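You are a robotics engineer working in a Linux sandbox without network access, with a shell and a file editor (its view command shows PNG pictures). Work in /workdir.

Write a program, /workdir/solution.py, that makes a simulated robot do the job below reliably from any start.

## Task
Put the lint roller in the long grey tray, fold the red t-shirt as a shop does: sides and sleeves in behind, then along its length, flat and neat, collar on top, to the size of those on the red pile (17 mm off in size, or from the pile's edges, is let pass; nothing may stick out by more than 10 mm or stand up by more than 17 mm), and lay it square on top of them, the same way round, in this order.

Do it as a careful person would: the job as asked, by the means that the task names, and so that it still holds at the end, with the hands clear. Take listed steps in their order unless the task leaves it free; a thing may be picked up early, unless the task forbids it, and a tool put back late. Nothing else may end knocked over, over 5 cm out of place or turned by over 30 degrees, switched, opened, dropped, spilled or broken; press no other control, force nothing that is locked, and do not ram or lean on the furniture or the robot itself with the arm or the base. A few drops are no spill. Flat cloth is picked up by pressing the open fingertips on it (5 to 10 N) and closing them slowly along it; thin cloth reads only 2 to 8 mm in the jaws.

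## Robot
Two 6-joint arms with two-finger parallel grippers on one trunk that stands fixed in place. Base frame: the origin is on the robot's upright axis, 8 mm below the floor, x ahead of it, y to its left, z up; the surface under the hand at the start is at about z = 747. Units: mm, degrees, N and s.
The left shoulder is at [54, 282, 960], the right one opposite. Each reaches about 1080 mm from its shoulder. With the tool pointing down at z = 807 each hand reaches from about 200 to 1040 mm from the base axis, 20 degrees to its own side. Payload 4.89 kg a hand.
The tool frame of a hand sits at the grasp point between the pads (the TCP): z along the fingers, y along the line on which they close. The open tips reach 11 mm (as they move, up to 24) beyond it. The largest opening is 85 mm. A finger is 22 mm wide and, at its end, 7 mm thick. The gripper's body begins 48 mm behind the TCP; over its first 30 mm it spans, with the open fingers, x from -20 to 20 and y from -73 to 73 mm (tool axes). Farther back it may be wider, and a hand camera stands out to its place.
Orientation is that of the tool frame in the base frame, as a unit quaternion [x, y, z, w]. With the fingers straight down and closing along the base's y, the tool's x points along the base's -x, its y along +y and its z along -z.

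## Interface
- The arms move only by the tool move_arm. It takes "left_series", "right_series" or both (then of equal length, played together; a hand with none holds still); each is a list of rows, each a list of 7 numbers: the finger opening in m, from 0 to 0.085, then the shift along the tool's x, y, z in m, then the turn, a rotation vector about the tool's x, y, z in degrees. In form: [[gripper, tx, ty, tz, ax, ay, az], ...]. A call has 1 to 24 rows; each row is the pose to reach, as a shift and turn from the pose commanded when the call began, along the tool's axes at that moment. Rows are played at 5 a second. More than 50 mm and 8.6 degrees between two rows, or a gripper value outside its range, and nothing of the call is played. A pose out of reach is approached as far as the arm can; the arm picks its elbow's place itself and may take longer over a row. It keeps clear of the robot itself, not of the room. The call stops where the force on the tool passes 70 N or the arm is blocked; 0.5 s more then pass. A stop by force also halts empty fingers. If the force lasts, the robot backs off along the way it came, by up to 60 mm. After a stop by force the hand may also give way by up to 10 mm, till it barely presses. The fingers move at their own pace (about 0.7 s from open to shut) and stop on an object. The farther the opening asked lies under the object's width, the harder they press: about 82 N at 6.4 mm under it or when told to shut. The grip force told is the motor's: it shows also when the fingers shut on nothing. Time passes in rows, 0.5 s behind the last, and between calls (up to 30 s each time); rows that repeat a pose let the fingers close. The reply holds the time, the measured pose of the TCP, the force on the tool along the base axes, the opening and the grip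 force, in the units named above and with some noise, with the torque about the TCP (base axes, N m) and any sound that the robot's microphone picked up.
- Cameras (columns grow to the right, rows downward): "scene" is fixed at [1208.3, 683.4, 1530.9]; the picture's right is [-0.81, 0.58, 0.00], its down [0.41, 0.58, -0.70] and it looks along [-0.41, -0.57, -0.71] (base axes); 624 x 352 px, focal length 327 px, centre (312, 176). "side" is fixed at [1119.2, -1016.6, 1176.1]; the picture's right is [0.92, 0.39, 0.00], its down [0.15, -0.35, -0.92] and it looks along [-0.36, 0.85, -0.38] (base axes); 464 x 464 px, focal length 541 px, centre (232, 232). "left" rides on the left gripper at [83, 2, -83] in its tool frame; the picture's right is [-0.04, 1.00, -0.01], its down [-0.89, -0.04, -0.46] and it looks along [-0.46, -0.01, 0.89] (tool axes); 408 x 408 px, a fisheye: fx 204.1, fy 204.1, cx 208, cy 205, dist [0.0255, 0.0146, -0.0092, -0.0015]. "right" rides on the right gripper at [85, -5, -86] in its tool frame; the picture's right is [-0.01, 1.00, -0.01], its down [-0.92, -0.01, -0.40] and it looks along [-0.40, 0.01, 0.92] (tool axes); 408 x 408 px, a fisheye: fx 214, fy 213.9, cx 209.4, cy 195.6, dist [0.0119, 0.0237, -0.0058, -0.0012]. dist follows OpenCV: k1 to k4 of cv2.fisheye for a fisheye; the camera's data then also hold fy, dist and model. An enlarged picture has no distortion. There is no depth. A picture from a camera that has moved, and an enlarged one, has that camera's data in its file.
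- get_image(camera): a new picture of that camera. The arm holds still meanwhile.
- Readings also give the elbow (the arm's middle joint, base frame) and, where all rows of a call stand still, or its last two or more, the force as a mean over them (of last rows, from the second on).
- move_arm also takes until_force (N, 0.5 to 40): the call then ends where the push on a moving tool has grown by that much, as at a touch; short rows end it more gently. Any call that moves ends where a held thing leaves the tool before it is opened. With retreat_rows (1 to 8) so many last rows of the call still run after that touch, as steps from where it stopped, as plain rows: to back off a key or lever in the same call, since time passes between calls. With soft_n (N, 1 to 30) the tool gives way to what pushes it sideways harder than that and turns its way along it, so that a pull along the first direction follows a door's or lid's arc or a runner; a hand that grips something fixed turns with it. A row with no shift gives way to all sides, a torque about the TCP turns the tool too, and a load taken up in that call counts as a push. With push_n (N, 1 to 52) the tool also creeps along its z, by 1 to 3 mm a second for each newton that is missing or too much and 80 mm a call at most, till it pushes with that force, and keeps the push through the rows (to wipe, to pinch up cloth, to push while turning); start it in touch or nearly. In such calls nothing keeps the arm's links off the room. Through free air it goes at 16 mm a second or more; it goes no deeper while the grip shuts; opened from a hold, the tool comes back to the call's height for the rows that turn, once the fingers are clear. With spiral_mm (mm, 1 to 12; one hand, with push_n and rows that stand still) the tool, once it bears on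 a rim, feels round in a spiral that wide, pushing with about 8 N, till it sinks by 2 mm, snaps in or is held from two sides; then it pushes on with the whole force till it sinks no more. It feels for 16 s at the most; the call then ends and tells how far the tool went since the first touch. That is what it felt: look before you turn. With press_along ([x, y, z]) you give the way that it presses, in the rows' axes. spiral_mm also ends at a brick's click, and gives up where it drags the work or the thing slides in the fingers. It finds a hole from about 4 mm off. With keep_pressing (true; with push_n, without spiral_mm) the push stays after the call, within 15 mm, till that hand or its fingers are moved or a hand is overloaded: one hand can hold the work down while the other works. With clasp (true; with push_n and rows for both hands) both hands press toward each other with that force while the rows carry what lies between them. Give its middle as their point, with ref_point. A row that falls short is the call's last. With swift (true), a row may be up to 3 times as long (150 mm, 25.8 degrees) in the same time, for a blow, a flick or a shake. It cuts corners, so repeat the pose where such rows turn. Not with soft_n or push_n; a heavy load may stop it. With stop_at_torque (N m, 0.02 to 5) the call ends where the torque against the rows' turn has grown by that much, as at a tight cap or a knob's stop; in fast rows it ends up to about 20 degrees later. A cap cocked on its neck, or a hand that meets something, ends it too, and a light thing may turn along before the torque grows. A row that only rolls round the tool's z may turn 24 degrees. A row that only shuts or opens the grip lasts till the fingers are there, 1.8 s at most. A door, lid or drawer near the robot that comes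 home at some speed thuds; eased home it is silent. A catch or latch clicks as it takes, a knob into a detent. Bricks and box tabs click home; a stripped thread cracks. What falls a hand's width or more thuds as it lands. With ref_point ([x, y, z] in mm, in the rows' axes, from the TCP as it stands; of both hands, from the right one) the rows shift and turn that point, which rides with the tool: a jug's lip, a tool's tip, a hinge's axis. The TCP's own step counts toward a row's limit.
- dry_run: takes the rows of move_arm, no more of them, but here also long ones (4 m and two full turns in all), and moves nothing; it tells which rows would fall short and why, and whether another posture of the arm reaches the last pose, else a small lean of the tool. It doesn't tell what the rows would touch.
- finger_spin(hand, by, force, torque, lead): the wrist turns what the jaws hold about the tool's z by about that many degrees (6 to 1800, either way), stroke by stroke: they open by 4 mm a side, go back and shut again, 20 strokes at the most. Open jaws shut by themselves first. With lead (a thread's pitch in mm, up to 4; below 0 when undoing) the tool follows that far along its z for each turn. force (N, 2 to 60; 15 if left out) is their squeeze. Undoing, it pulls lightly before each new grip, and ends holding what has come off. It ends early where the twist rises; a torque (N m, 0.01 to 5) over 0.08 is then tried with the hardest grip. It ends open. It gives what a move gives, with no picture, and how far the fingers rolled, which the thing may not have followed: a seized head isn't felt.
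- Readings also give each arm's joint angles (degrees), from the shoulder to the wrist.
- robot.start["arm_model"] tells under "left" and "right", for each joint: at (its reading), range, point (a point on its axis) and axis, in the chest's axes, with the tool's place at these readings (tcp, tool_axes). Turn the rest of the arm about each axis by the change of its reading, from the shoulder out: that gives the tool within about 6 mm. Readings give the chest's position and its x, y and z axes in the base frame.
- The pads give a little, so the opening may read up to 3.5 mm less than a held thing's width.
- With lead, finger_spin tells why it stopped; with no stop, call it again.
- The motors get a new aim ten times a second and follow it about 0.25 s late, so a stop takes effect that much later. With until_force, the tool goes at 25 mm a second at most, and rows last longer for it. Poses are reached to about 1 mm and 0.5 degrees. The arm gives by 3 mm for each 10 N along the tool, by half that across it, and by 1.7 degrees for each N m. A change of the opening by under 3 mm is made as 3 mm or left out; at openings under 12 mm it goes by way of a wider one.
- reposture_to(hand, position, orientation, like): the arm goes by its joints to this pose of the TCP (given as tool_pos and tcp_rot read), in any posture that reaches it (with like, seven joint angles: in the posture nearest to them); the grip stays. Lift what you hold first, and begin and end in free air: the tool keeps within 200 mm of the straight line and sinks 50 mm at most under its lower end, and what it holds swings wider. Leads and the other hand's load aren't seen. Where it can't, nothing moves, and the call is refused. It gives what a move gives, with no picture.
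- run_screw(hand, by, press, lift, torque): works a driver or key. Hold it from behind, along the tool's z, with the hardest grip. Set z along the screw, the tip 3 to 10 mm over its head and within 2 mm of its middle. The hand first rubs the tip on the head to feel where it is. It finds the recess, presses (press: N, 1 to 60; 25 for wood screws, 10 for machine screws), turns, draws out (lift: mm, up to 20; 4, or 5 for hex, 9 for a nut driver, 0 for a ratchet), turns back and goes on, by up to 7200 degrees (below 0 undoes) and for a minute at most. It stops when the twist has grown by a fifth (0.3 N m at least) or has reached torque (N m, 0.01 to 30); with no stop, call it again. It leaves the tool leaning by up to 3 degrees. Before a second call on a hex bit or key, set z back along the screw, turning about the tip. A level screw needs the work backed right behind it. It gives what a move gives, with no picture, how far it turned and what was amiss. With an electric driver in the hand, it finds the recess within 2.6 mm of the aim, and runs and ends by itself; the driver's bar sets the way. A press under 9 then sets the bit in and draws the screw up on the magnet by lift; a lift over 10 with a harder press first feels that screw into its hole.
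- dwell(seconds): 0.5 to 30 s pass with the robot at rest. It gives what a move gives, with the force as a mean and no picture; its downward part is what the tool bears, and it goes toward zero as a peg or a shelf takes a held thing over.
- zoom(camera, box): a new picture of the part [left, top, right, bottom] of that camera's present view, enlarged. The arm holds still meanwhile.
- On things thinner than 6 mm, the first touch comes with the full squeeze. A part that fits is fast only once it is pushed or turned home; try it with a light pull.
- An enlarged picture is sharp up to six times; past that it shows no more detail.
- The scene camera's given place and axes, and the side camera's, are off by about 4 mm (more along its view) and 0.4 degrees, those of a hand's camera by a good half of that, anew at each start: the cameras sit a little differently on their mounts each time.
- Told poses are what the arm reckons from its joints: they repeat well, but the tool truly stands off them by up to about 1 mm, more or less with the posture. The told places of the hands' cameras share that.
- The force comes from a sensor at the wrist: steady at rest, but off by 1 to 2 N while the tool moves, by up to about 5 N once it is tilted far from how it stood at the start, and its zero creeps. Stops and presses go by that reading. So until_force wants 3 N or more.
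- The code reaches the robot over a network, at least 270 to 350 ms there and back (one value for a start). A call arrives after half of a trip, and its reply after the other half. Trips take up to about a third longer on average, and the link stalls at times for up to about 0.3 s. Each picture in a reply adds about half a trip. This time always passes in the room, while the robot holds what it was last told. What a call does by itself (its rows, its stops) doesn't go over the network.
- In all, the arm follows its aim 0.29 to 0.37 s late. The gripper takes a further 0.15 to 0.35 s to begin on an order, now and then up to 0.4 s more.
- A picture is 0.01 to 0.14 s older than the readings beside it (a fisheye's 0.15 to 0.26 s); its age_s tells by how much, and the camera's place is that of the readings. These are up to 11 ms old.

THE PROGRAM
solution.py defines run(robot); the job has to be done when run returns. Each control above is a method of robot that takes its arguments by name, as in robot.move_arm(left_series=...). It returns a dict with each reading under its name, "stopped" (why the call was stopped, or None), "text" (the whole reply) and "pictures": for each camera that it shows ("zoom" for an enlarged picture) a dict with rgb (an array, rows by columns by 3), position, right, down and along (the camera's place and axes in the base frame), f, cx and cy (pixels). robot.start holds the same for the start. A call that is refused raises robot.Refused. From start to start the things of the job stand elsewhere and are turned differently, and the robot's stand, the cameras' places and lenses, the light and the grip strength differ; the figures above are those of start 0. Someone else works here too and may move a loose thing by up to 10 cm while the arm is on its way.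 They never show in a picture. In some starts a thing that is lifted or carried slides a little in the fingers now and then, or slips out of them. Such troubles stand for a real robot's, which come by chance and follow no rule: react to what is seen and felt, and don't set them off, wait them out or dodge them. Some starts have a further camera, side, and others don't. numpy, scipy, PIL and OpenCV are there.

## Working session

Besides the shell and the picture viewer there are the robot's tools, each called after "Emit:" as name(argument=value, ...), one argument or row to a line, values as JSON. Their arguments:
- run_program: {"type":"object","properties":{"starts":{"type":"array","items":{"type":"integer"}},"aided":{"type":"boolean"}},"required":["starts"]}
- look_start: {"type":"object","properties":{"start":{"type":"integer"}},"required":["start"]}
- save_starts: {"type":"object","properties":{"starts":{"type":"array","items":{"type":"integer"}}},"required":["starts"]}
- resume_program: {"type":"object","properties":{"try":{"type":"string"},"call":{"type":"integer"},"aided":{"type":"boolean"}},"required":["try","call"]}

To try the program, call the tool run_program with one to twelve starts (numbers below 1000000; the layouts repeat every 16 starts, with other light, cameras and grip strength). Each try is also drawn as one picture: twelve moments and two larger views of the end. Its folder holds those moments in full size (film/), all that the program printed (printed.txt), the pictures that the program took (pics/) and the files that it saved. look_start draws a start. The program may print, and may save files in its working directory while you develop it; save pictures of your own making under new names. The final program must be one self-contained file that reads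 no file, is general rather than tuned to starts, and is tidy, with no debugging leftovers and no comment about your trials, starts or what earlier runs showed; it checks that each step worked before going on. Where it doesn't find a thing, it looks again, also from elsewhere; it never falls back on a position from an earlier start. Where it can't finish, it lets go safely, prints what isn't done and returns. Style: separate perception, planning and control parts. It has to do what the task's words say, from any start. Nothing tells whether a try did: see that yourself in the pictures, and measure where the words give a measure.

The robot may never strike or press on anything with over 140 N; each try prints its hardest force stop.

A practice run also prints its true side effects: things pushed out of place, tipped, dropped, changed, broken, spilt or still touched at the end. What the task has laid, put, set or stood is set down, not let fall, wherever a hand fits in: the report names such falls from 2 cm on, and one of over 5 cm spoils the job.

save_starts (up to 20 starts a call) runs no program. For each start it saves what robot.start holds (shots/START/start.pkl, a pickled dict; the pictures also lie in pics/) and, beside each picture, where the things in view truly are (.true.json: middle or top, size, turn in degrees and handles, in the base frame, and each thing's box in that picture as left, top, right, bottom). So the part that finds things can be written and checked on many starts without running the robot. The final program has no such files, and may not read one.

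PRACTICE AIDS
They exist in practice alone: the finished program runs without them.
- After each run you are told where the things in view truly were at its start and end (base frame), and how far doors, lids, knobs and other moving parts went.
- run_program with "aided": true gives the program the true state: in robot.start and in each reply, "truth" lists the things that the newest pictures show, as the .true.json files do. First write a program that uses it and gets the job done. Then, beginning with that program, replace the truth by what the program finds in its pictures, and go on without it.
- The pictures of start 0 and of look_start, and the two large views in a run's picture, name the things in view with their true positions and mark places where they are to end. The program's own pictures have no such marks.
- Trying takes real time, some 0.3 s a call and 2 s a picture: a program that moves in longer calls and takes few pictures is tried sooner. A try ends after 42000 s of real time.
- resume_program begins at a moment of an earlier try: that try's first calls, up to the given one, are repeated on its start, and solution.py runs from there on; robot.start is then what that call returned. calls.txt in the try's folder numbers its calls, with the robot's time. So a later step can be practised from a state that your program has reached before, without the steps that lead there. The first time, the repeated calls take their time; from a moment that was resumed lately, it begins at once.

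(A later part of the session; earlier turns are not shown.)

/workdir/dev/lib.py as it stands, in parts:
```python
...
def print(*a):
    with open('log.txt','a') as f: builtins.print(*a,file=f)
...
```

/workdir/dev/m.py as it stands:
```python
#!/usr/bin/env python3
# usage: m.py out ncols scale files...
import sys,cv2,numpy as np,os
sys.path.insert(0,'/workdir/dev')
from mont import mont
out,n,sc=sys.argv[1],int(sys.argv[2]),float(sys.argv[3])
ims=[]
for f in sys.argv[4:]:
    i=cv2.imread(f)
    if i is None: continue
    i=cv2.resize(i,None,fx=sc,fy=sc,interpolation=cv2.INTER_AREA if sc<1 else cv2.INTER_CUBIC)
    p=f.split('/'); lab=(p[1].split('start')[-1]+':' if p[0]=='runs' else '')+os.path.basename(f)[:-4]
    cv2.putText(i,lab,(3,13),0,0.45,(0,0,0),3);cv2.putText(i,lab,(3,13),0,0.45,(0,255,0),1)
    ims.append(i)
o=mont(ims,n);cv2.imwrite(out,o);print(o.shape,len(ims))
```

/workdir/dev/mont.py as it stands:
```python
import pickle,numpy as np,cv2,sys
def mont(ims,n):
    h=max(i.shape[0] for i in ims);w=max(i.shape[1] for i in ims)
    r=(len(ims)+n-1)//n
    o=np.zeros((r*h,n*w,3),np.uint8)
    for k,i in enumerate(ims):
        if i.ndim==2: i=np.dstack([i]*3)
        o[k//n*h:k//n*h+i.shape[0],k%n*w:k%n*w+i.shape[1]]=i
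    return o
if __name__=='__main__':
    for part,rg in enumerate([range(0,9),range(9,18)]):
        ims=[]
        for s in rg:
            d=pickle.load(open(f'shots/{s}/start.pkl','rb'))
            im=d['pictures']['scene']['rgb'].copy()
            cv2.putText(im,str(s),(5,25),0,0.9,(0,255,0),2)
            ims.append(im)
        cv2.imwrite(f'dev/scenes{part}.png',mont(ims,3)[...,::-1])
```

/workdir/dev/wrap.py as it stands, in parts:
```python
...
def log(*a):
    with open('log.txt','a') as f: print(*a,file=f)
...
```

Emit:
run_program(
  starts=[288,290,291,292,294,296,297,298,299,300,301,303],
  aided=true,
)

```text
start 288: the program ran to its end; ended at 227 s after 101 calls; force stops 0; side effects: none; picture: runs/022_start288/film.png
truly, at the start (base frame, mm): lint roller middle [896.0, 390.0, 771.0], turned -151.0 degrees; roller tray top [903.0, -479.0, 751.0], turned -93.0 degrees; red t-shirt middle [781.0, -27.0, 750.0], its own corners (two of the hem, then the upper outer ends) [[545.0, 134.0, 749.0], [554.0, -199.0, 750.0], [902.0, -276.0, 750.0], [889.0, 229.0, 750.0]], the middle of its top edge [984.0, -21.0, 749.0], 100% lying open; folded red t-shirt middle [673.0, -428.0, 799.0], turned -92.0 degrees; folded red t-shirt middle [672.0, -429.0, 778.0], turned -91.0 degrees; folded red t-shirt middle [678.0, -437.0, 757.0], turned -94.0 degrees; long grey tray middle [903.0, -479.0, 760.0], turned -93.0 degrees
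truly, at the end (base frame, mm): lint roller middle [902.0, -482.0, 774.0], turned 177.0 degrees; roller tray top [904.0, -479.0, 751.0], turned -93.0 degrees; red t-shirt middle [665.0, -431.0, 822.0], its own corners (two of the hem, then the upper outer ends) [[770.0, -418.0, 819.0], [755.0, -432.0, 825.0], [721.0, -369.0, 820.0], [696.0, -496.0, 824.0]], the middle of its top edge [779.0, -429.0, 819.0], 27% lying open; folded red t-shirt middle [669.0, -427.0, 799.0], turned -92.0 degrees; folded red t-shirt middle [668.0, -427.0, 778.0], turned -90.0 degrees; folded red t-shirt middle [674.0, -435.0, 757.0], turned -93.0 degrees

start 290: the program ran to its end; ended at 235 s after 112 calls; force stops 0; side effects: none; picture: runs/022_start290/film.png
truly, at the start (base frame, mm): lint roller middle [849.0, 359.0, 757.0], turned 35.0 degrees; roller tray top [836.0, -448.0, 740.0], turned -103.0 degrees; red t-shirt middle [733.0, -27.0, 738.0], its own corners (two of the hem, then the upper outer ends) [[503.0, 142.0, 738.0], [500.0, -191.0, 738.0], [845.0, -281.0, 739.0], [850.0, 224.0, 739.0]], the middle of its top edge [936.0, -29.0, 737.0], 100% lying open; folded red t-shirt middle [559.0, -439.0, 788.0], turned -92.0 degrees; folded red t-shirt middle [561.0, -436.0, 767.0], turned -91.0 degrees; folded red t-shirt middle [567.0, -444.0, 746.0], turned -93.0 degrees; long grey tray middle [836.0, -448.0, 748.0], turned -103.0 degrees
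truly, at the end (base frame, mm): lint roller middle [837.0, -441.0, 761.0], turned -13.0 degrees; roller tray top [837.0, -448.0, 740.0], turned -103.0 degrees; red t-shirt middle [548.0, -437.0, 809.0], its own corners (two of the hem, then the upper outer ends) [[647.0, -416.0, 807.0], [646.0, -462.0, 808.0], [597.0, -400.0, 809.0], [592.0, -496.0, 813.0]], the middle of its top edge [662.0, -432.0, 805.0], 29% lying open; folded red t-shirt middle [555.0, -439.0, 788.0], turned -92.0 degrees; folded red t-shirt middle [559.0, -436.0, 767.0], turned -91.0 degrees; folded red t-shirt middle [565.0, -444.0, 746.0], turned -93.0 degrees

start 291: the program ran to its end; ended at 202 s after 89 calls; force stops 0; side effects: none; picture: runs/022_start291/film.png
truly, at the start (base frame, mm): lint roller middle [599.0, 416.0, 753.0], turned -118.0 degrees; roller tray top [866.0, -334.0, 735.0], turned -97.0 degrees; red t-shirt middle [766.0, 94.0, 734.0], its own corners (two of the hem, then the upper outer ends) [[512.0, 225.0, 733.0], [682.0, 47.0, 737.0], [907.0, -146.0, 733.0], [844.0, 354.0, 733.0]], the middle of its top edge [963.0, 115.0, 733.0], 98% lying open; folded red t-shirt middle [660.0, -309.0, 783.0], turned -82.0 degrees; folded red t-shirt middle [661.0, -304.0, 762.0], turned -80.0 degrees; folded red t-shirt middle [668.0, -311.0, 741.0], turned -83.0 degrees; long grey tray middle [866.0, -334.0, 743.0], turned -97.0 degrees
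truly, at the end (base frame, mm): lint roller middle [861.0, -333.0, 757.0], turned 172.0 degrees; roller tray top [866.0, -334.0, 735.0], turned -97.0 degrees; red t-shirt middle [645.0, -313.0, 804.0], its own corners (two of the hem, then the upper outer ends) [[750.0, -280.0, 806.0], [748.0, -310.0, 804.0], [682.0, -254.0, 803.0], [692.0, -371.0, 807.0]], the middle of its top edge [749.0, -285.0, 808.0], 26% lying open; folded red t-shirt middle [656.0, -311.0, 783.0], turned -82.0 degrees; folded red t-shirt middle [657.0, -307.0, 762.0], turned -81.0 degrees; folded red t-shirt middle [664.0, -314.0, 741.0], turned -84.0 degrees

start 292: the program ran to its end; ended at 222 s after 104 calls; force stops 0; side effects: none; picture: runs/022_start292/film.png
truly, at the start (base frame, mm): lint roller middle [738.0, 365.0, 757.0], turned 130.0 degrees; roller tray top [848.0, -448.0, 739.0], turned -102.0 degrees; red t-shirt middle [759.0, -25.0, 738.0], its own corners (two of the hem, then the upper outer ends) [[535.0, 152.0, 737.0], [519.0, -180.0, 738.0], [861.0, -282.0, 738.0], [885.0, 222.0, 738.0]], the middle of its top edge [961.0, -34.0, 737.0], 100% lying open; folded red t-shirt middle [589.0, -410.0, 787.0], turned -100.0 degrees; folded red t-shirt middle [587.0, -412.0, 766.0], turned -99.0 degrees; folded red t-shirt middle [592.0, -420.0, 745.0], turned -102.0 degrees; long grey tray middle [848.0, -448.0, 748.0], turned -102.0 degrees
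truly, at the end (base frame, mm): lint roller middle [847.0, -441.0, 761.0], turned -10.0 degrees; roller tray top [847.0, -448.0, 739.0], turned -102.0 degrees; red t-shirt middle [578.0, -409.0, 808.0], its own corners (two of the hem, then the upper outer ends) [[667.0, -415.0, 811.0], [669.0, -437.0, 808.0], [638.0, -386.0, 807.0], [624.0, -464.0, 811.0]], the middle of its top edge [688.0, -414.0, 803.0], 28% lying open; folded red t-shirt middle [589.0, -410.0, 787.0], turned -100.0 degrees; folded red t-shirt middle [587.0, -412.0, 766.0], turned -99.0 degrees; folded red t-shirt middle [592.0, -420.0, 745.0], turned -102.0 degrees

start 294: the program ran to its end; ended at 285 s after 115 calls; force stops 0; side effects: none; picture: runs/022_start294/film.png
truly, at the start (base frame, mm): lint roller middle [723.0, 353.0, 754.0], turned -93.0 degrees; roller tray top [872.0, -389.0, 737.0], turned -68.0 degrees; red t-shirt middle [752.0, 50.0, 737.0], its own corners (two of the hem, then the upper outer ends) [[513.0, 192.0, 735.0], [539.0, -139.0, 735.0], [853.0, -97.0, 748.0], [852.0, 304.0, 736.0]], the middle of its top edge [956.0, 57.0, 735.0], 96% lying open; folded red t-shirt middle [646.0, -310.0, 785.0], turned -93.0 degrees; folded red t-shirt middle [644.0, -312.0, 764.0], turned -91.0 degrees; folded red t-shirt middle [650.0, -320.0, 743.0], turned -94.0 degrees
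truly, at the end (base frame, mm): lint roller middle [869.0, -395.0, 758.0], turned -158.0 degrees; roller tray top [872.0, -389.0, 737.0], turned -68.0 degrees; red t-shirt middle [631.0, -310.0, 806.0], its own corners (two of the hem, then the upper outer ends) [[730.0, -310.0, 804.0], [736.0, -344.0, 805.0], [690.0, -289.0, 807.0], [670.0, -363.0, 814.0]], the middle of its top edge [739.0, -294.0, 811.0], 28% lying open; folded red t-shirt middle [644.0, -312.0, 785.0], turned -93.0 degrees; folded red t-shirt middle [644.0, -312.0, 764.0], turned -91.0 degrees; folded red t-shirt middle [650.0, -320.0, 743.0], turned -94.0 degrees

start 296: the program ran to its end; ended at 238 s after 104 calls; force stops 0; side effects: none; picture: runs/022_start296/film.png
truly, at the start (base frame, mm): lint roller middle [711.0, 377.0, 765.0], turned -70.0 degrees; roller tray top [940.0, -331.0, 748.0], turned -83.0 degrees; red t-shirt middle [769.0, 39.0, 747.0], its own corners (two of the hem, then the upper outer ends) [[516.0, 172.0, 746.0], [567.0, -158.0, 747.0], [923.0, -187.0, 746.0], [865.0, 287.0, 745.0]], the middle of its top edge [958.0, 65.0, 762.0], 100% lying open; folded red t-shirt middle [685.0, -410.0, 796.0], turned -93.0 degrees; folded red t-shirt middle [684.0, -416.0, 775.0], turned -92.0 degrees; folded red t-shirt middle [690.0, -424.0, 754.0], turned -95.0 degrees
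truly, at the end (base frame, mm): lint roller middle [942.0, -335.0, 769.0], turned -173.0 degrees; roller tray top [940.0, -331.0, 748.0], turned -83.0 degrees; red t-shirt middle [677.0, -410.0, 817.0], its own corners (two of the hem, then the upper outer ends) [[779.0, -407.0, 820.0], [770.0, -437.0, 816.0], [719.0, -351.0, 820.0], [725.0, -455.0, 816.0]], the middle of its top edge [790.0, -418.0, 820.0], 28% lying open; folded red t-shirt middle [684.0, -410.0, 796.0], turned -93.0 degrees; folded red t-shirt middle [683.0, -416.0, 775.0], turned -92.0 degrees; folded red t-shirt middle [689.0, -424.0, 754.0], turned -95.0 degrees

start 297: the program ran to its end; ended at 231 s after 104 calls; force stops 0; side effects: none; picture: runs/022_start297/film.png
truly, at the start (base frame, mm): lint roller middle [704.0, 385.0, 760.0], turned 137.0 degrees; roller tray top [848.0, -425.0, 742.0], turned -103.0 degrees; red t-shirt middle [766.0, -12.0, 742.0], its own corners (two of the hem, then the upper outer ends) [[719.0, 66.0, 757.0], [524.0, -167.0, 743.0], [870.0, -264.0, 741.0], [877.0, 241.0, 741.0]], the middle of its top edge [961.0, -12.0, 740.0], 94% lying open; folded red t-shirt middle [583.0, -360.0, 790.0], turned -93.0 degrees; folded red t-shirt middle [584.0, -358.0, 769.0], turned -91.0 degrees; folded red t-shirt middle [589.0, -365.0, 748.0], turned -94.0 degrees; long grey tray middle [848.0, -425.0, 751.0], turned -103.0 degrees
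truly, at the end (base frame, mm): lint roller middle [851.0, -420.0, 764.0], turned -12.0 degrees; roller tray top [848.0, -425.0, 742.0], turned -103.0 degrees; red t-shirt middle [576.0, -360.0, 812.0], its own corners (two of the hem, then the upper outer ends) [[674.0, -353.0, 812.0], [673.0, -383.0, 815.0], [613.0, -299.0, 819.0], [625.0, -405.0, 810.0]], the middle of its top edge [686.0, -366.0, 810.0], 26% lying open; folded red t-shirt middle [581.0, -360.0, 790.0], turned -93.0 degrees; folded red t-shirt middle [583.0, -358.0, 769.0], turned -92.0 degrees; folded red t-shirt middle [588.0, -365.0, 748.0], turned -94.0 degrees

start 298: the program ran to its end; ended at 233 s after 102 calls; force stops 0; side effects: none; picture: runs/022_start298/film.png
truly, at the start (base frame, mm): lint roller middle [798.0, 410.0, 758.0], turned -66.0 degrees; roller tray top [866.0, -378.0, 740.0], turned -98.0 degrees; red t-shirt middle [776.0, 45.0, 739.0], its own corners (two of the hem, then the upper outer ends) [[641.0, 146.0, 754.0], [533.0, -102.0, 738.0], [874.0, -213.0, 739.0], [902.0, 290.0, 738.0]], the middle of its top edge [977.0, 33.0, 738.0], 100% lying open; folded red t-shirt middle [610.0, -330.0, 788.0], turned -92.0 degrees; folded red t-shirt middle [611.0, -327.0, 767.0], turned -91.0 degrees; folded red t-shirt middle [617.0, -335.0, 746.0], turned -94.0 degrees; long grey tray middle [866.0, -378.0, 749.0], turned -98.0 degrees
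truly, at the end (base frame, mm): lint roller middle [869.0, -380.0, 761.0], turned 174.0 degrees; roller tray top [866.0, -378.0, 740.0], turned -98.0 degrees; red t-shirt middle [600.0, -330.0, 811.0], its own corners (two of the hem, then the upper outer ends) [[699.0, -300.0, 809.0], [704.0, -358.0, 809.0], [644.0, -277.0, 816.0], [645.0, -352.0, 808.0]], the middle of its top edge [713.0, -340.0, 810.0], 28% lying open; folded red t-shirt middle [609.0, -331.0, 788.0], turned -93.0 degrees; folded red t-shirt middle [611.0, -328.0, 767.0], turned -92.0 degrees; folded red t-shirt middle [617.0, -336.0, 746.0], turned -94.0 degrees

start 299: the program ran to its end; ended at 251 s after 102 calls; force stops 0; side effects: none; picture: runs/022_start299/film.png
truly, at the start (base frame, mm): lint roller middle [897.0, 307.0, 763.0], turned -114.0 degrees; roller tray top [939.0, -487.0, 746.0], turned -108.0 degrees; red t-shirt middle [789.0, -55.0, 744.0], its own corners (two of the hem, then the upper outer ends) [[550.0, 101.0, 744.0], [565.0, -231.0, 744.0], [915.0, -302.0, 745.0], [892.0, 202.0, 745.0]], the middle of its top edge [992.0, -46.0, 744.0], 100% lying open; folded red t-shirt middle [659.0, -476.0, 794.0], turned -99.0 degrees; folded red t-shirt middle [658.0, -481.0, 773.0], turned -97.0 degrees; folded red t-shirt middle [663.0, -489.0, 752.0], turned -100.0 degrees
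truly, at the end (base frame, mm): lint roller middle [935.0, -485.0, 767.0], turned 162.0 degrees; roller tray top [939.0, -487.0, 746.0], turned -108.0 degrees; red t-shirt middle [642.0, -475.0, 817.0], its own corners (two of the hem, then the upper outer ends) [[734.0, -463.0, 812.0], [729.0, -498.0, 811.0], [698.0, -421.0, 814.0], [672.0, -545.0, 825.0]], the middle of its top edge [757.0, -499.0, 806.0], 28% lying open; folded red t-shirt middle [653.0, -472.0, 794.0], turned -98.0 degrees; folded red t-shirt middle [651.0, -476.0, 773.0], turned -97.0 degrees; folded red t-shirt middle [656.0, -485.0, 752.0], turned -99.0 degrees

start 300: the program ran to its end; ended at 245 s after 96 calls; force stops 0; side effects: none; picture: runs/022_start300/film.png
truly, at the start (base frame, mm): lint roller middle [671.0, 373.0, 765.0], turned 26.0 degrees; roller tray top [898.0, -414.0, 747.0], turned -110.0 degrees; red t-shirt middle [763.0, 28.0, 746.0], its own corners (two of the hem, then the upper outer ends) [[518.0, 169.0, 745.0], [552.0, -163.0, 745.0], [910.0, -200.0, 745.0], [860.0, 280.0, 745.0]], the middle of its top edge [952.0, 61.0, 745.0], 100% lying open; folded red t-shirt middle [648.0, -343.0, 795.0], turned -95.0 degrees; folded red t-shirt middle [646.0, -347.0, 774.0], turned -94.0 degrees; folded red t-shirt middle [652.0, -355.0, 753.0], turned -96.0 degrees; long grey tray middle [898.0, -414.0, 755.0], turned -110.0 degrees
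truly, at the end (base frame, mm): lint roller middle [900.0, -412.0, 768.0], turned -20.0 degrees; roller tray top [898.0, -414.0, 747.0], turned -110.0 degrees; red t-shirt middle [642.0, -339.0, 817.0], its own corners (two of the hem, then the upper outer ends) [[742.0, -307.0, 813.0], [736.0, -364.0, 816.0], [689.0, -289.0, 821.0], [713.0, -337.0, 814.0]], the middle of its top edge [748.0, -359.0, 812.0], 28% lying open; folded red t-shirt middle [646.0, -343.0, 795.0], turned -94.0 degrees; folded red t-shirt middle [645.0, -346.0, 774.0], turned -93.0 degrees; folded red t-shirt middle [650.0, -354.0, 753.0], turned -96.0 degrees

start 301: the program ran to its end; ended at 230 s after 101 calls; force stops 0; side effects: none; picture: runs/022_start301/film.png
truly, at the start (base frame, mm): lint roller middle [689.0, 454.0, 768.0], turned -66.0 degrees; roller tray top [880.0, -363.0, 751.0], turned -114.0 degrees; red t-shirt middle [765.0, 54.0, 749.0], its own corners (two of the hem, then the upper outer ends) [[520.0, 200.0, 749.0], [549.0, -132.0, 749.0], [902.0, -187.0, 750.0], [858.0, 315.0, 750.0]], the middle of its top edge [967.0, 72.0, 748.0], 100% lying open; folded red t-shirt middle [627.0, -375.0, 799.0], turned -91.0 degrees; folded red t-shirt middle [626.0, -376.0, 778.0], turned -90.0 degrees; folded red t-shirt middle [632.0, -384.0, 757.0], turned -92.0 degrees
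truly, at the end (base frame, mm): lint roller middle [880.0, -364.0, 772.0], turned 155.0 degrees; roller tray top [880.0, -363.0, 751.0], turned -114.0 degrees; red t-shirt middle [617.0, -379.0, 820.0], its own corners (two of the hem, then the upper outer ends) [[726.0, -367.0, 818.0], [722.0, -407.0, 818.0], [661.0, -330.0, 818.0], [651.0, -448.0, 826.0]], the middle of its top edge [727.0, -370.0, 821.0], 26% lying open; folded red t-shirt middle [627.0, -376.0, 799.0], turned -91.0 degrees; folded red t-shirt middle [626.0, -377.0, 778.0], turned -90.0 degrees; folded red t-shirt middle [632.0, -385.0, 757.0], turned -93.0 degrees

start 303: the program ran to its end; ended at 230 s after 100 calls; force stops 0; side effects: none; picture: runs/022_start303/film.png
truly, at the start (base frame, mm): lint roller middle [733.0, 326.0, 769.0], turned 88.0 degrees; roller tray top [893.0, -474.0, 751.0], turned -95.0 degrees; red t-shirt middle [786.0, -39.0, 750.0], its own corners (two of the hem, then the upper outer ends) [[555.0, 125.0, 749.0], [559.0, -209.0, 749.0], [912.0, -277.0, 749.0], [906.0, 201.0, 749.0]], the middle of its top edge [979.0, -21.0, 749.0], 100% lying open; folded red t-shirt middle [617.0, -436.0, 799.0], turned -100.0 degrees; folded red t-shirt middle [615.0, -439.0, 778.0], turned -99.0 degrees; folded red t-shirt middle [620.0, -448.0, 757.0], turned -102.0 degrees; long grey tray middle [893.0, -474.0, 760.0], turned -95.0 degrees
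truly, at the end (base frame, mm): lint roller middle [896.0, -466.0, 773.0], turned -5.0 degrees; roller tray top [894.0, -474.0, 751.0], turned -95.0 degrees; red t-shirt middle [604.0, -431.0, 821.0], its own corners (two of the hem, then the upper outer ends) [[703.0, -425.0, 820.0], [694.0, -472.0, 823.0], [656.0, -380.0, 823.0], [649.0, -472.0, 818.0]], the middle of its top edge [710.0, -459.0, 818.0], 27% lying open; folded red t-shirt middle [615.0, -435.0, 799.0], turned -100.0 degrees; folded red t-shirt middle [614.0, -438.0, 778.0], turned -99.0 degrees; folded red t-shirt middle [618.0, -447.0, 757.0], turned -101.0 degrees
```

```bash
cd /workdir && cp dev/core.py dev/core_022.py; python dev/e.py 022; python - <<'E'
import glob,re,ast
for d in sorted(glob.glob('runs/022_*')):
    o=[]
    for l in open(d+'/log.txt'):
        l=l.strip().replace(', ',',')
        if m:=re.match(r'(strip|folded shirt|hang|END) own (\S+) neck (\S+)',l):
            w=ast.literal_eval(m[2]); n=ast.literal_eval(m[3]); o.append(f'{m[1][0]}{w[2][1]-w[3][1]}/{n[1]}')
    print(d[-3:],*o)
E
```

```text
288 |442[167,170,167]o2 1 [34,2] |230[162,166,171]o3 |233[168,177,186]o5 t30 hem[101,13][86,-2] nk[110,2] [[98,87],[-104,67],[-100,-83],[102,-96]]
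290 |438[181,178,171]o2 1 [34,6] |232[178,179,188]o7 |230[175,188,195]o5 t31 hem[91,26][92,-20] nk[107,11] [[95,100],[-106,79],[-99,-93],[100,-90]]
291 |426[172,169,164]o3 1 [34,4] |218[162,163,176]o6 |227[166,182,187]o5 t28 hem[97,18][91,-12] nk[96,13] [[86,92],[-100,76],[-98,-86],[91,-87]]
292 |434[178,173,168]o3 1 [34,5] |229[170,178,181]o2 |230[170,188,201]o8 t26 hem[78,9][83,-13] nk[98,13] [[84,102],[-111,79],[-104,-86],[89,-97]]
294 |431[177,181,168]o1 1 [34,9] |224[176,181,181]o2 |233[178,194,203]o6 t27 hem[86,6][94,-27] nk[94,23] [[76,108],[-115,85],[-103,-88],[84,-96]]
296 |433[174,175,170]o1 -1 [34,6] |230[173,179,182]o4 |229[175,184,195]o5 t28 hem[95,8][87,-22] nk[106,-2] [[-104,82],[-112,-78],[98,-90],[92,95]]
297 |437[170,171,165]o1 -1 [34,3] |229[158,172,174]o4 |225[160,172,186]o9 t27 hem[93,12][93,-18] nk[105,0] [[93,95],[-105,78],[-99,-81],[96,-91]]
298 |434[178,181,175]o1 -1 [34,8] |228[179,185,188]o4 |232[179,195,202]o5 t33 hem[88,36][96,-22] nk[104,-4] [[80,98],[-105,82],[-102,-88],[96,-93]]
299 |436[176,174,166]o1 1 [34,5] |232[173,175,178]o3 |233[175,180,186]o4 t29 hem[79,20][79,-15] nk[107,-12] [[-108,82],[-102,-86],[101,-100],[105,76]]
300 |435[198,187,175]o7 -1 [41,9] |222[168,180,196]o8 |228[167,198,213]o11 ! on the pile,but a part of it sticks out t29 hem[93,43][91,-15] nk[103,-9] [[-92,88],[-104,-77],[92,-89],[70,113]]
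301 |429[171,169,162]o2 1 [34,4] |221[158,163,172]o5 |228[161,180,183]o3 t30 hem[99,11][96,-29] nk[100,8] [[93,87],[-108,77],[-105,-78],[94,-90]]
303 |426[168,166,161]o2 -1 [34,3] |226[160,164,175]o4 |221[162,176,190]o8 t31 hem[85,25][84,-23] nk[98,-7] [[-113,73],[-101,-79],[88,-97],[86,92]]
288 s144/-1 h134/8 h133/5 f132/3 h127/5 h126/5 h127/2 E128/2
290 s131/-1 h115/3 h119/-4 f120/-5 h97/10 h95/8 h95/10 E96/11
291 s136/3 h122/7 h128/5 f128/2 h112/11 h108/8 h117/11 E117/13
292 s124/-2 h101/0 h108/-7 f108/3 h86/12 h81/10 h80/12 E79/13
294 s130/7 h94/20 h100/15 f101/15 h76/21 h72/25 h73/17 E75/23
296 s134/4 h93/3 h110/14 f113/0 h101/-7 h100/-3 h103/0 E104/-2
297 s102/5 h109/-4 h113/0 f113/-2 h110/-11 h108/-7 h106/-8 E106/0
298 s97/5 h85/-15 h87/-1 f87/-2 h74/-3 h74/-2 h74/-3 E75/-4
299 s146/-3 h131/-8 h133/-2 f133/-1 h126/-12 h123/-10 h123/-15 E127/-12
300 s107/5 h53/-3 h59/-3 f59/-10 h43/-7 h42/-3 h47/-13 E46/-9
301 s143/5 h113/2 h129/1 f129/4 h110/3 h110/3 h117/5 E119/8
303 s125/-3 h116/-4 h116/-1 f115/-1 h94/-6 h93/-5 h92/-11 E92/-7
```

View /workdir/dev/a.png

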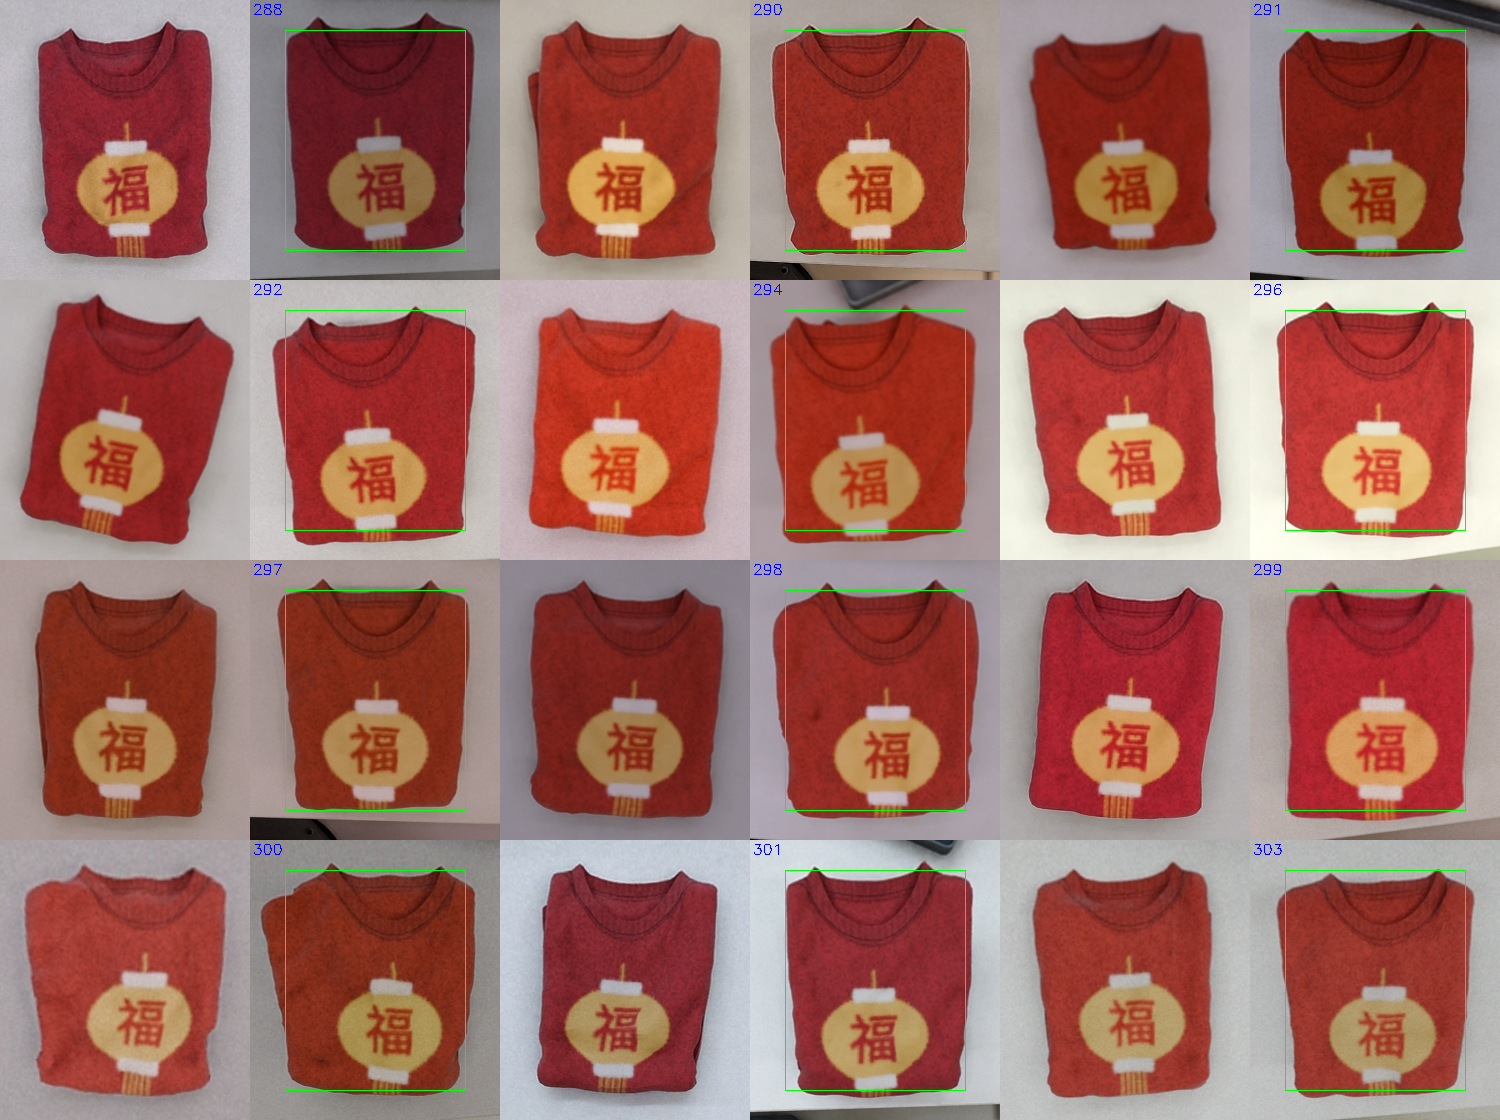

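```bash
cd /workdir; cut -c1-200 runs/022_start300/log.txt | head -14; grep -n "" runs/022_start300/moves.txt | sed -n 24,42p | cut -c1-180; grep -A4 "\] #.* shirt \[" runs/021_start300/log.txt | cut -c1-200 | sed -n 6,12p; python dev/m.py dev/a.png 3 0.8 $(ls runs/022_start300/t*_shirt.png | tail -1) runs/022_start300/t*_strip.png runs/021_start300/t*_strip.png
```

```text
[11] #5 rt16 shirt [751.5, 37.9, 746.0, 9.3] true [763.0, 28.0, 746.0] None
[17] #7 rt21 tray [898.2, -415.4, 746.0, -110.0] 258 92 true [898.0, -414.0, 755.0] -110.0
[22] #9 rt25 lint roller [670.7, 373.0, 746.0, 115.4] 201 25 true [671.0, 373.0, 765.0] 26.0
[49] #22 rt46 lint roller [609.2, 245.5, 743.2, -170.7] 200 25 true [605.0, 242.0, 765.0] 99.0
[91] #38 rt79 lint roller [900.7, -416.2, 743.2, 70.4] 213 30 true [900.0, -412.0, 768.0] -20.0
[93] #41 rt82 tray [899.1, -414.2, 743.2, -110.0] 266 90 true [898.0, -414.0, 755.0] -110.0
[97] #44 rt86 pile [646.6, -343.6, 743.2, -3.6] 221 181 true [648.0, -343.0, 795.0] -95.0
[107] #48 rt96 shirt [762.6, 24.7, 743.2, 4.6] true [763.0, 28.0, 746.0] None
 pinch {'left': 2.8, 'right': 2.5}
[152] #61 rt501 strip [757.5, -20.1, 743.2, -4.0] 435 187
   widths [198, 197, 196, 193, 191, 191, 189, 187, 187, 185, 184, 180, 180, 178, 176, 175] out 7
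   strip own [[-218, 58, 2], [-216, -28, 2], [125, 71, 10], [104, -36, 1]] neck [208, 5, 2] mid [13, 1, 8] top 31 corn [[-215, 98], [-209, -98], [204, -81], [206, 58]]
VAR -1 [41, 9]
 pinch {'left': 6.4, 'right': 6.7}
24:33 [80] rt70 r:[908.1, -389.3, 817.8] g42.0 F[-0.2, 0.4, 0.2]  
25:34 [83] rt73 r:[908.1, -389.2, 773.5] g42.0 F[-0.1, -0.5, 1.5] stopped in row 13 (right hand): the force on the tool changed by as much as was asked; the commanded pose now lies
26:35 [85] rt75 r:[908.1, -389.1, 773.4] g57.7 F[0.2, -0.4, 0.6]  
27:36 [87] rt76 r:[907.9, -389.1, 832.9] g57.7 F[0.0, -0.5, -0.1]  
28:37 [91] rt78 l:[470.1, 540.0, 1033.0] g85.1 F[-0.4, 0.5, -1.1] r:[935.8, -390.4, 961.1] g85.1 F[-0.1, -0.6, 0.4]  
29:39 [93] rt80 l:[470.4, 539.9, 1033.0] g85.1 F[-0.4, 0.3, -1.2] r:[924.9, -415.2, 1001.3] g85.1 F[0.2, 0.3, -0.3]  
30:42 [97] rt84 l:[470.0, 540.1, 1033.1] g85.1 F[0.1, -0.4, -0.8] r:[705.4, -345.7, 1050.8] g85.1 F[0.1, -0.4, 0.0]  
31:45 [100] rt88 r:[646.0, -342.2, 852.1] g40.3 F[0.3, -0.3, 0.2]  
32:46 [102] rt90 r:[646.6, -342.2, 827.2] g40.3 F[-0.1, -0.5, 0.2] stopped in row 8 (right hand): the force on the tool changed by as much as was asked; the commanded pose now lies
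33:47 [107] rt95 l:[782.8, 41.8, 1101.5] g85.1 F[-0.4, -0.7, -0.1] r:[469.7, -539.2, 1034.2] g85.1 F[0.1, 0.0, 0.2]  
34:49 [113] rt100 l:[469.9, 538.5, 1033.0] g85.1 F[0.9, 0.2, -0.9] r:[469.7, -540.0, 1033.1] g85.1 F[0.1, -0.1, 0.5]  
35:51 [119] rt104 l:[562.4, -81.1, 819.4] g29.7 F[0.3, -0.6, -0.2] r:[932.0, -23.3, 819.0] g30.0 F[0.0, -0.1, 0.2]  
36:52 [120] rt105 l:[561.3, -80.4, 782.2] g29.7 F[0.4, 0.2, 0.2] r:[930.2, -21.5, 782.2] g30.0 F[-0.7, -0.3, -0.1]  
37:53 [122] rt115 l:[561.8, -81.9, 770.7] g29.7 F[-0.3, -0.2, 2.9] r:[930.1, -21.2, 771.5] g30.0 F[0.0, -0.4, 3.3]  
38:54 [128] rt201 l:[561.8, -81.9, 771.3] g2.8 F[0.3, 0.3, 0.9] r:[929.5, -20.9, 772.5] g2.5 F[0.2, -0.6, 2.0]  
39:55 [132] rt275 l:[550.9, -216.9, 1140.4] g2.8 F[0.6, 0.1, -0.5] r:[931.2, -221.7, 1139.6] g2.0 F[-0.6, -0.3, 0.1]  
40:56 [137] rt371 l:[563.2, 91.0, 953.0] g2.8 F[0.3, -0.3, -0.1] r:[944.2, 78.1, 950.3] g2.0 F[-0.5, -0.5, -0.5]  
41:57 [142] rt451 l:[554.6, -104.3, 776.0] g2.5 F[0.4, -0.5, 0.0] r:[935.0, -119.2, 774.1] g2.0 F[-0.8, 0.1, 0.2]  
42:58 [145] rt487 l:[553.4, -105.2, 777.8] g21.6 F[0.0, -0.5, 0.1] r:[934.3, -121.1, 775.9] g22.1 F[-0.4, 0.0, -0.6]  
--
[100] #48 rt104 shirt [754.1, 37.4, 743.6, 8.9] true [763.0, 28.0, 746.0] None
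 pinch {'left': 2.5, 'right': 1.7}
[140] #62 rt387 strip [752.3, -10.5, 743.6, 1.3] 432 180
   widths [196, 195, 193, 192, 190, 188, 185, 183, 179, 177, 176, 174, 174, 171, 169, 167] out 10
   strip own [[-212, 43, 1], [-218, -38, 1], [121, 71, 6], [108, -36, 0]] neck [208, 9, 1] mid [14, 2, 7] top 25 corn [[192, 82], [-210, 103], [-212, -97], [203, -78]]
--
(496, 1488, 3) 3
```

View /workdir/dev/a.png

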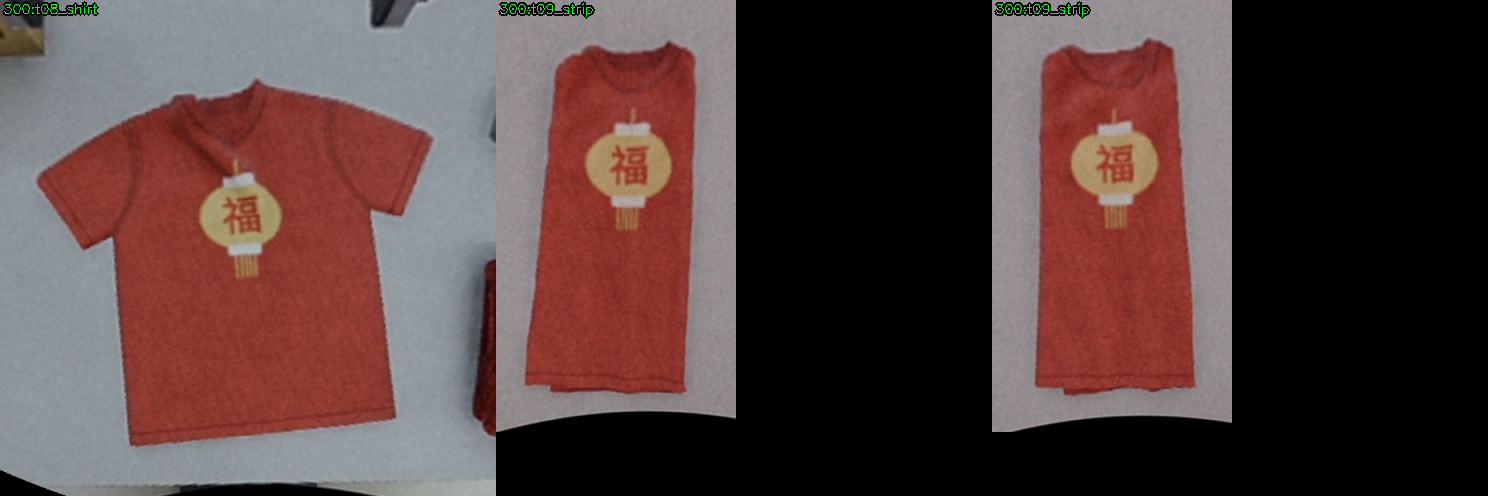

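```bash
cd /workdir && cat > dev/sw.py <<'E'
import glob,re,ast,sys,numpy as np
rows=[]
for b in sys.argv[1:]:
  for d in sorted(glob.glob(f'runs/{b}_*')):
    t=open(d+'/log.txt').read().replace(', ',',')
    m=re.search(r'strip own (\S+) neck (\S+)',t)
    if not m: continue
    w=ast.literal_eval(m[1]); n=ast.literal_eval(m[2]); W=ast.literal_eval(re.search(r'widths (\S+)',t)[1])
    mv=[l.replace(', ',',') for l in open(d+'/moves.txt')]
    P=[[(ast.literal_eval(a),float(g)) for a,g in re.findall(r'[lr]:(\S+) g([\d.]+)',l)] for l in mv]
    i=[k for k,p in enumerate(P) if len(p)==2 and max(g for _,g in p)<6 and p[0][0][2]>1050][0]
    A,B,C=[np.array(sorted(q for q,_ in P[k])) for k in (i-1,i,i+2)]
    side=int(np.sign(B[0,1]-C[0,1])); yaw=lambda X:np.degrees(np.arctan2(*(X[1]-X[0])[1::-1]))
    lo,up=(w[1],w[0]) if side>0 else (w[0],w[1]); sl,su=(w[2],w[3]) if side>0 else (w[3],w[2])
    N=int(d.split('start')[-1])
    rows.append((N%16,f"{d[5:8]} {N} L{N%16} s{side:+d} W{W[0]},{W[-1]} hem lo{side*lo[1]} up{side*up[1]} slv lo{side*sl[1]} up{side*su[1]} nk{side*n[1]} g{[g for _,g in sorted(P[i])]} turn{side*(yaw(B)-yaw(A)):.0f} shift{side*(C[0,1]-A[0,1]):.0f} d{np.linalg.norm(A[1]-A[0]):.0f}>{np.linalg.norm(B[1]-B[0]):.0f}"))
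for _,r in sorted(rows): print(r)
E
python dev/sw.py 017 019 021 022
```

```text
017 256 L0 s+1 W176,168 hem lo-18 up29 slv lo29 up-66 nk-4 g[3.5, 3.2] turn-1 shift80 d371>378
021 288 L0 s+1 W172,168 hem lo-9 up21 slv lo71 up-75 nk-1 g[4.0, 3.1] turn3 shift80 d374>373
022 288 L0 s+1 W167,167 hem lo2 up16 slv lo73 up-71 nk-1 g[3.7, 3.1] turn0 shift81 d374>376
017 257 L1 s+1 W176,173 hem lo-13 up29 slv lo74 up-59 nk-4 g[2.8, 3.5] turn-3 shift21 d371>375
017 258 L2 s+1 W181,172 hem lo-24 up26 slv lo68 up-60 nk-10 g[4.0, 3.2] turn-3 shift40 d374>375
019 274 L2 s+1 W174,166 hem lo-18 up29 slv lo65 up-66 nk7 g[4.0, 3.2] turn-0 shift45 d371>379
021 290 L2 s+1 W187,167 hem lo-25 up31 slv lo70 up-71 nk-4 g[4.3, 3.3] turn2 shift40 d373>374
022 290 L2 s+1 W181,171 hem lo-34 up15 slv lo59 up-72 nk-1 g[4.3, 3.3] turn-1 shift41 d373>376
017 259 L3 s+1 W175,170 hem lo-10 up29 slv lo80 up-64 nk-7 g[3.2, 2.9] turn-3 shift-60 d375>377
021 291 L3 s+1 W180,160 hem lo-29 up29 slv lo55 up-69 nk-7 g[3.6, 2.4] turn1 shift-60 d373>380
022 291 L3 s+1 W172,164 hem lo-21 up16 slv lo67 up-69 nk3 g[3.6, 2.8] turn-1 shift-59 d373>383
019 276 L4 s+1 W173,170 hem lo7 up57 slv lo83 up-59 nk-3 g[2.1, 2.3] turn-0 shift38 d374>375
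021 292 L4 s+1 W188,168 hem lo-28 up33 slv lo41 up-70 nk-3 g[4.0, 3.2] turn-5 shift50 d374>378
022 292 L4 s+1 W178,168 hem lo-22 up15 slv lo52 up-72 nk-2 g[4.0, 3.2] turn-7 shift57 d374>378
017 261 L5 s+1 W174,171 hem lo-18 up31 slv lo65 up-62 nk4 g[4.0, 3.7] turn-2 shift120 d375>381
019 277 L5 s+1 W183,178 hem lo-22 up27 slv lo70 up-63 nk-1 g[3.9, 3.2] turn-0 shift99 d374>374
017 262 L6 s+1 W170,168 hem lo-5 up24 slv lo72 up-63 nk-5 g[3.6, 2.9] turn-9 shift-2 d374>380
019 278 L6 s+1 W177,170 hem lo-13 up25 slv lo78 up-67 nk-12 g[4.3, 3.6] turn-7 shift-4 d374>375
021 294 L6 s+1 W183,173 hem lo-30 up55 slv lo54 up-66 nk11 g[3.2, 3.2] turn-5 shift-4 d374>381
022 294 L6 s+1 W177,168 hem lo-31 up21 slv lo59 up-71 nk7 g[3.8, 3.2] turn-7 shift-3 d374>381
019 279 L7 s+1 W181,172 hem lo-25 up25 slv lo64 up-73 nk-3 g[3.9, 3.1] turn-0 shift58 d374>375
019 280 L8 s-1 W192,171 hem lo-46 up19 slv lo35 up-70 nk0 g[3.6, 2.7] turn9 shift45 d369>377
021 296 L8 s-1 W185,172 hem lo-26 up29 slv lo63 up-67 nk-2 g[3.7, 2.7] turn9 shift41 d375>381
022 296 L8 s-1 W174,170 hem lo-22 up21 slv lo65 up-69 nk-4 g[2.7, 2.7] turn6 shift41 d376>378
017 265 L9 s-1 W177,168 hem lo-19 up30 slv lo78 up-65 nk-1 g[2.9, 3.3] turn-3 shift1 d344>351
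019 281 L9 s-1 W185,173 hem lo-32 up41 slv lo65 up-67 nk-3 g[4.0, 3.2] turn-0 shift1 d343>347
021 297 L9 s-1 W182,161 hem lo-26 up42 slv lo24 up-67 nk-11 g[4.4, 4.0] turn2 shift1 d346>352
022 297 L9 s-1 W170,165 hem lo-6 up21 slv lo35 up-67 nk-5 g[3.6, 4.0] turn-1 shift3 d348>350
017 266 L10 s-1 W185,167 hem lo-28 up28 slv lo71 up-67 nk-12 g[4.3, 3.2] turn-4 shift65 d371>381
019 282 L10 s-1 W180,164 hem lo-23 up31 slv lo66 up-66 nk-1 g[4.1, 4.1] turn-1 shift64 d373>379
021 298 L10 s-1 W190,174 hem lo-40 up29 slv lo57 up-70 nk-5 g[4.4, 3.6] turn1 shift69 d372>374
022 298 L10 s-1 W178,175 hem lo-35 up18 slv lo28 up-69 nk-5 g[3.6, 3.6] turn-2 shift69 d374>380
017 267 L11 s+1 W171,173 hem lo-6 up30 slv lo75 up-58 nk5 g[3.0, 3.0] turn-2 shift121 d371>376
019 283 L11 s+1 W180,174 hem lo-19 up30 slv lo68 up-64 nk3 g[3.6, 2.7] turn-6 shift136 d372>376
021 299 L11 s+1 W187,171 hem lo-26 up34 slv lo64 up-67 nk1 g[3.2, 3.2] turn-4 shift138 d373>376
022 299 L11 s+1 W176,166 hem lo-16 up26 slv lo76 up-70 nk-3 g[3.2, 3.2] turn-6 shift138 d372>376
017 268 L12 s-1 W179,176 hem lo-19 up25 slv lo55 up-69 nk-4 g[3.9, 3.7] turn3 shift49 d369>380
021 300 L12 s-1 W196,167 hem lo-43 up38 slv lo36 up-71 nk-9 g[2.5, 1.7] turn8 shift27 d374>379
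022 300 L12 s-1 W198,175 hem lo-58 up28 slv lo36 up-71 nk-5 g[2.8, 2.0] turn10 shift22 d373>380
017 269 L13 s+1 W176,172 hem lo-18 up28 slv lo69 up-59 nk-9 g[2.8, 2.8] turn-3 shift-19 d371>375
019 285 L13 s+1 W175,165 hem lo-16 up29 slv lo38 up-65 nk1 g[3.9, 3.1] turn0 shift-20 d374>380
021 301 L13 s+1 W173,164 hem lo-20 up28 slv lo66 up-70 nk4 g[3.9, 3.3] turn-5 shift-2 d375>378
022 301 L13 s+1 W171,162 hem lo-27 up16 slv lo69 up-74 nk5 g[3.9, 3.3] turn-8 shift-1 d373>381
019 286 L14 s+1 W186,174 hem lo-26 up32 slv lo68 up-60 nk-10 g[3.9, 2.7] turn-1 shift0 d375>380
017 271 L15 s-1 W176,175 hem lo-14 up27 slv lo70 up-65 nk2 g[3.1, 3.6] turn7 shift-1 d375>380
021 303 L15 s-1 W181,159 hem lo-25 up30 slv lo51 up-70 nk-8 g[3.6, 2.4] turn3 shift12 d372>380
022 303 L15 s-1 W168,161 hem lo-21 up14 slv lo51 up-74 nk3 g[3.2, 2.8] turn1 shift14 d370>383
```

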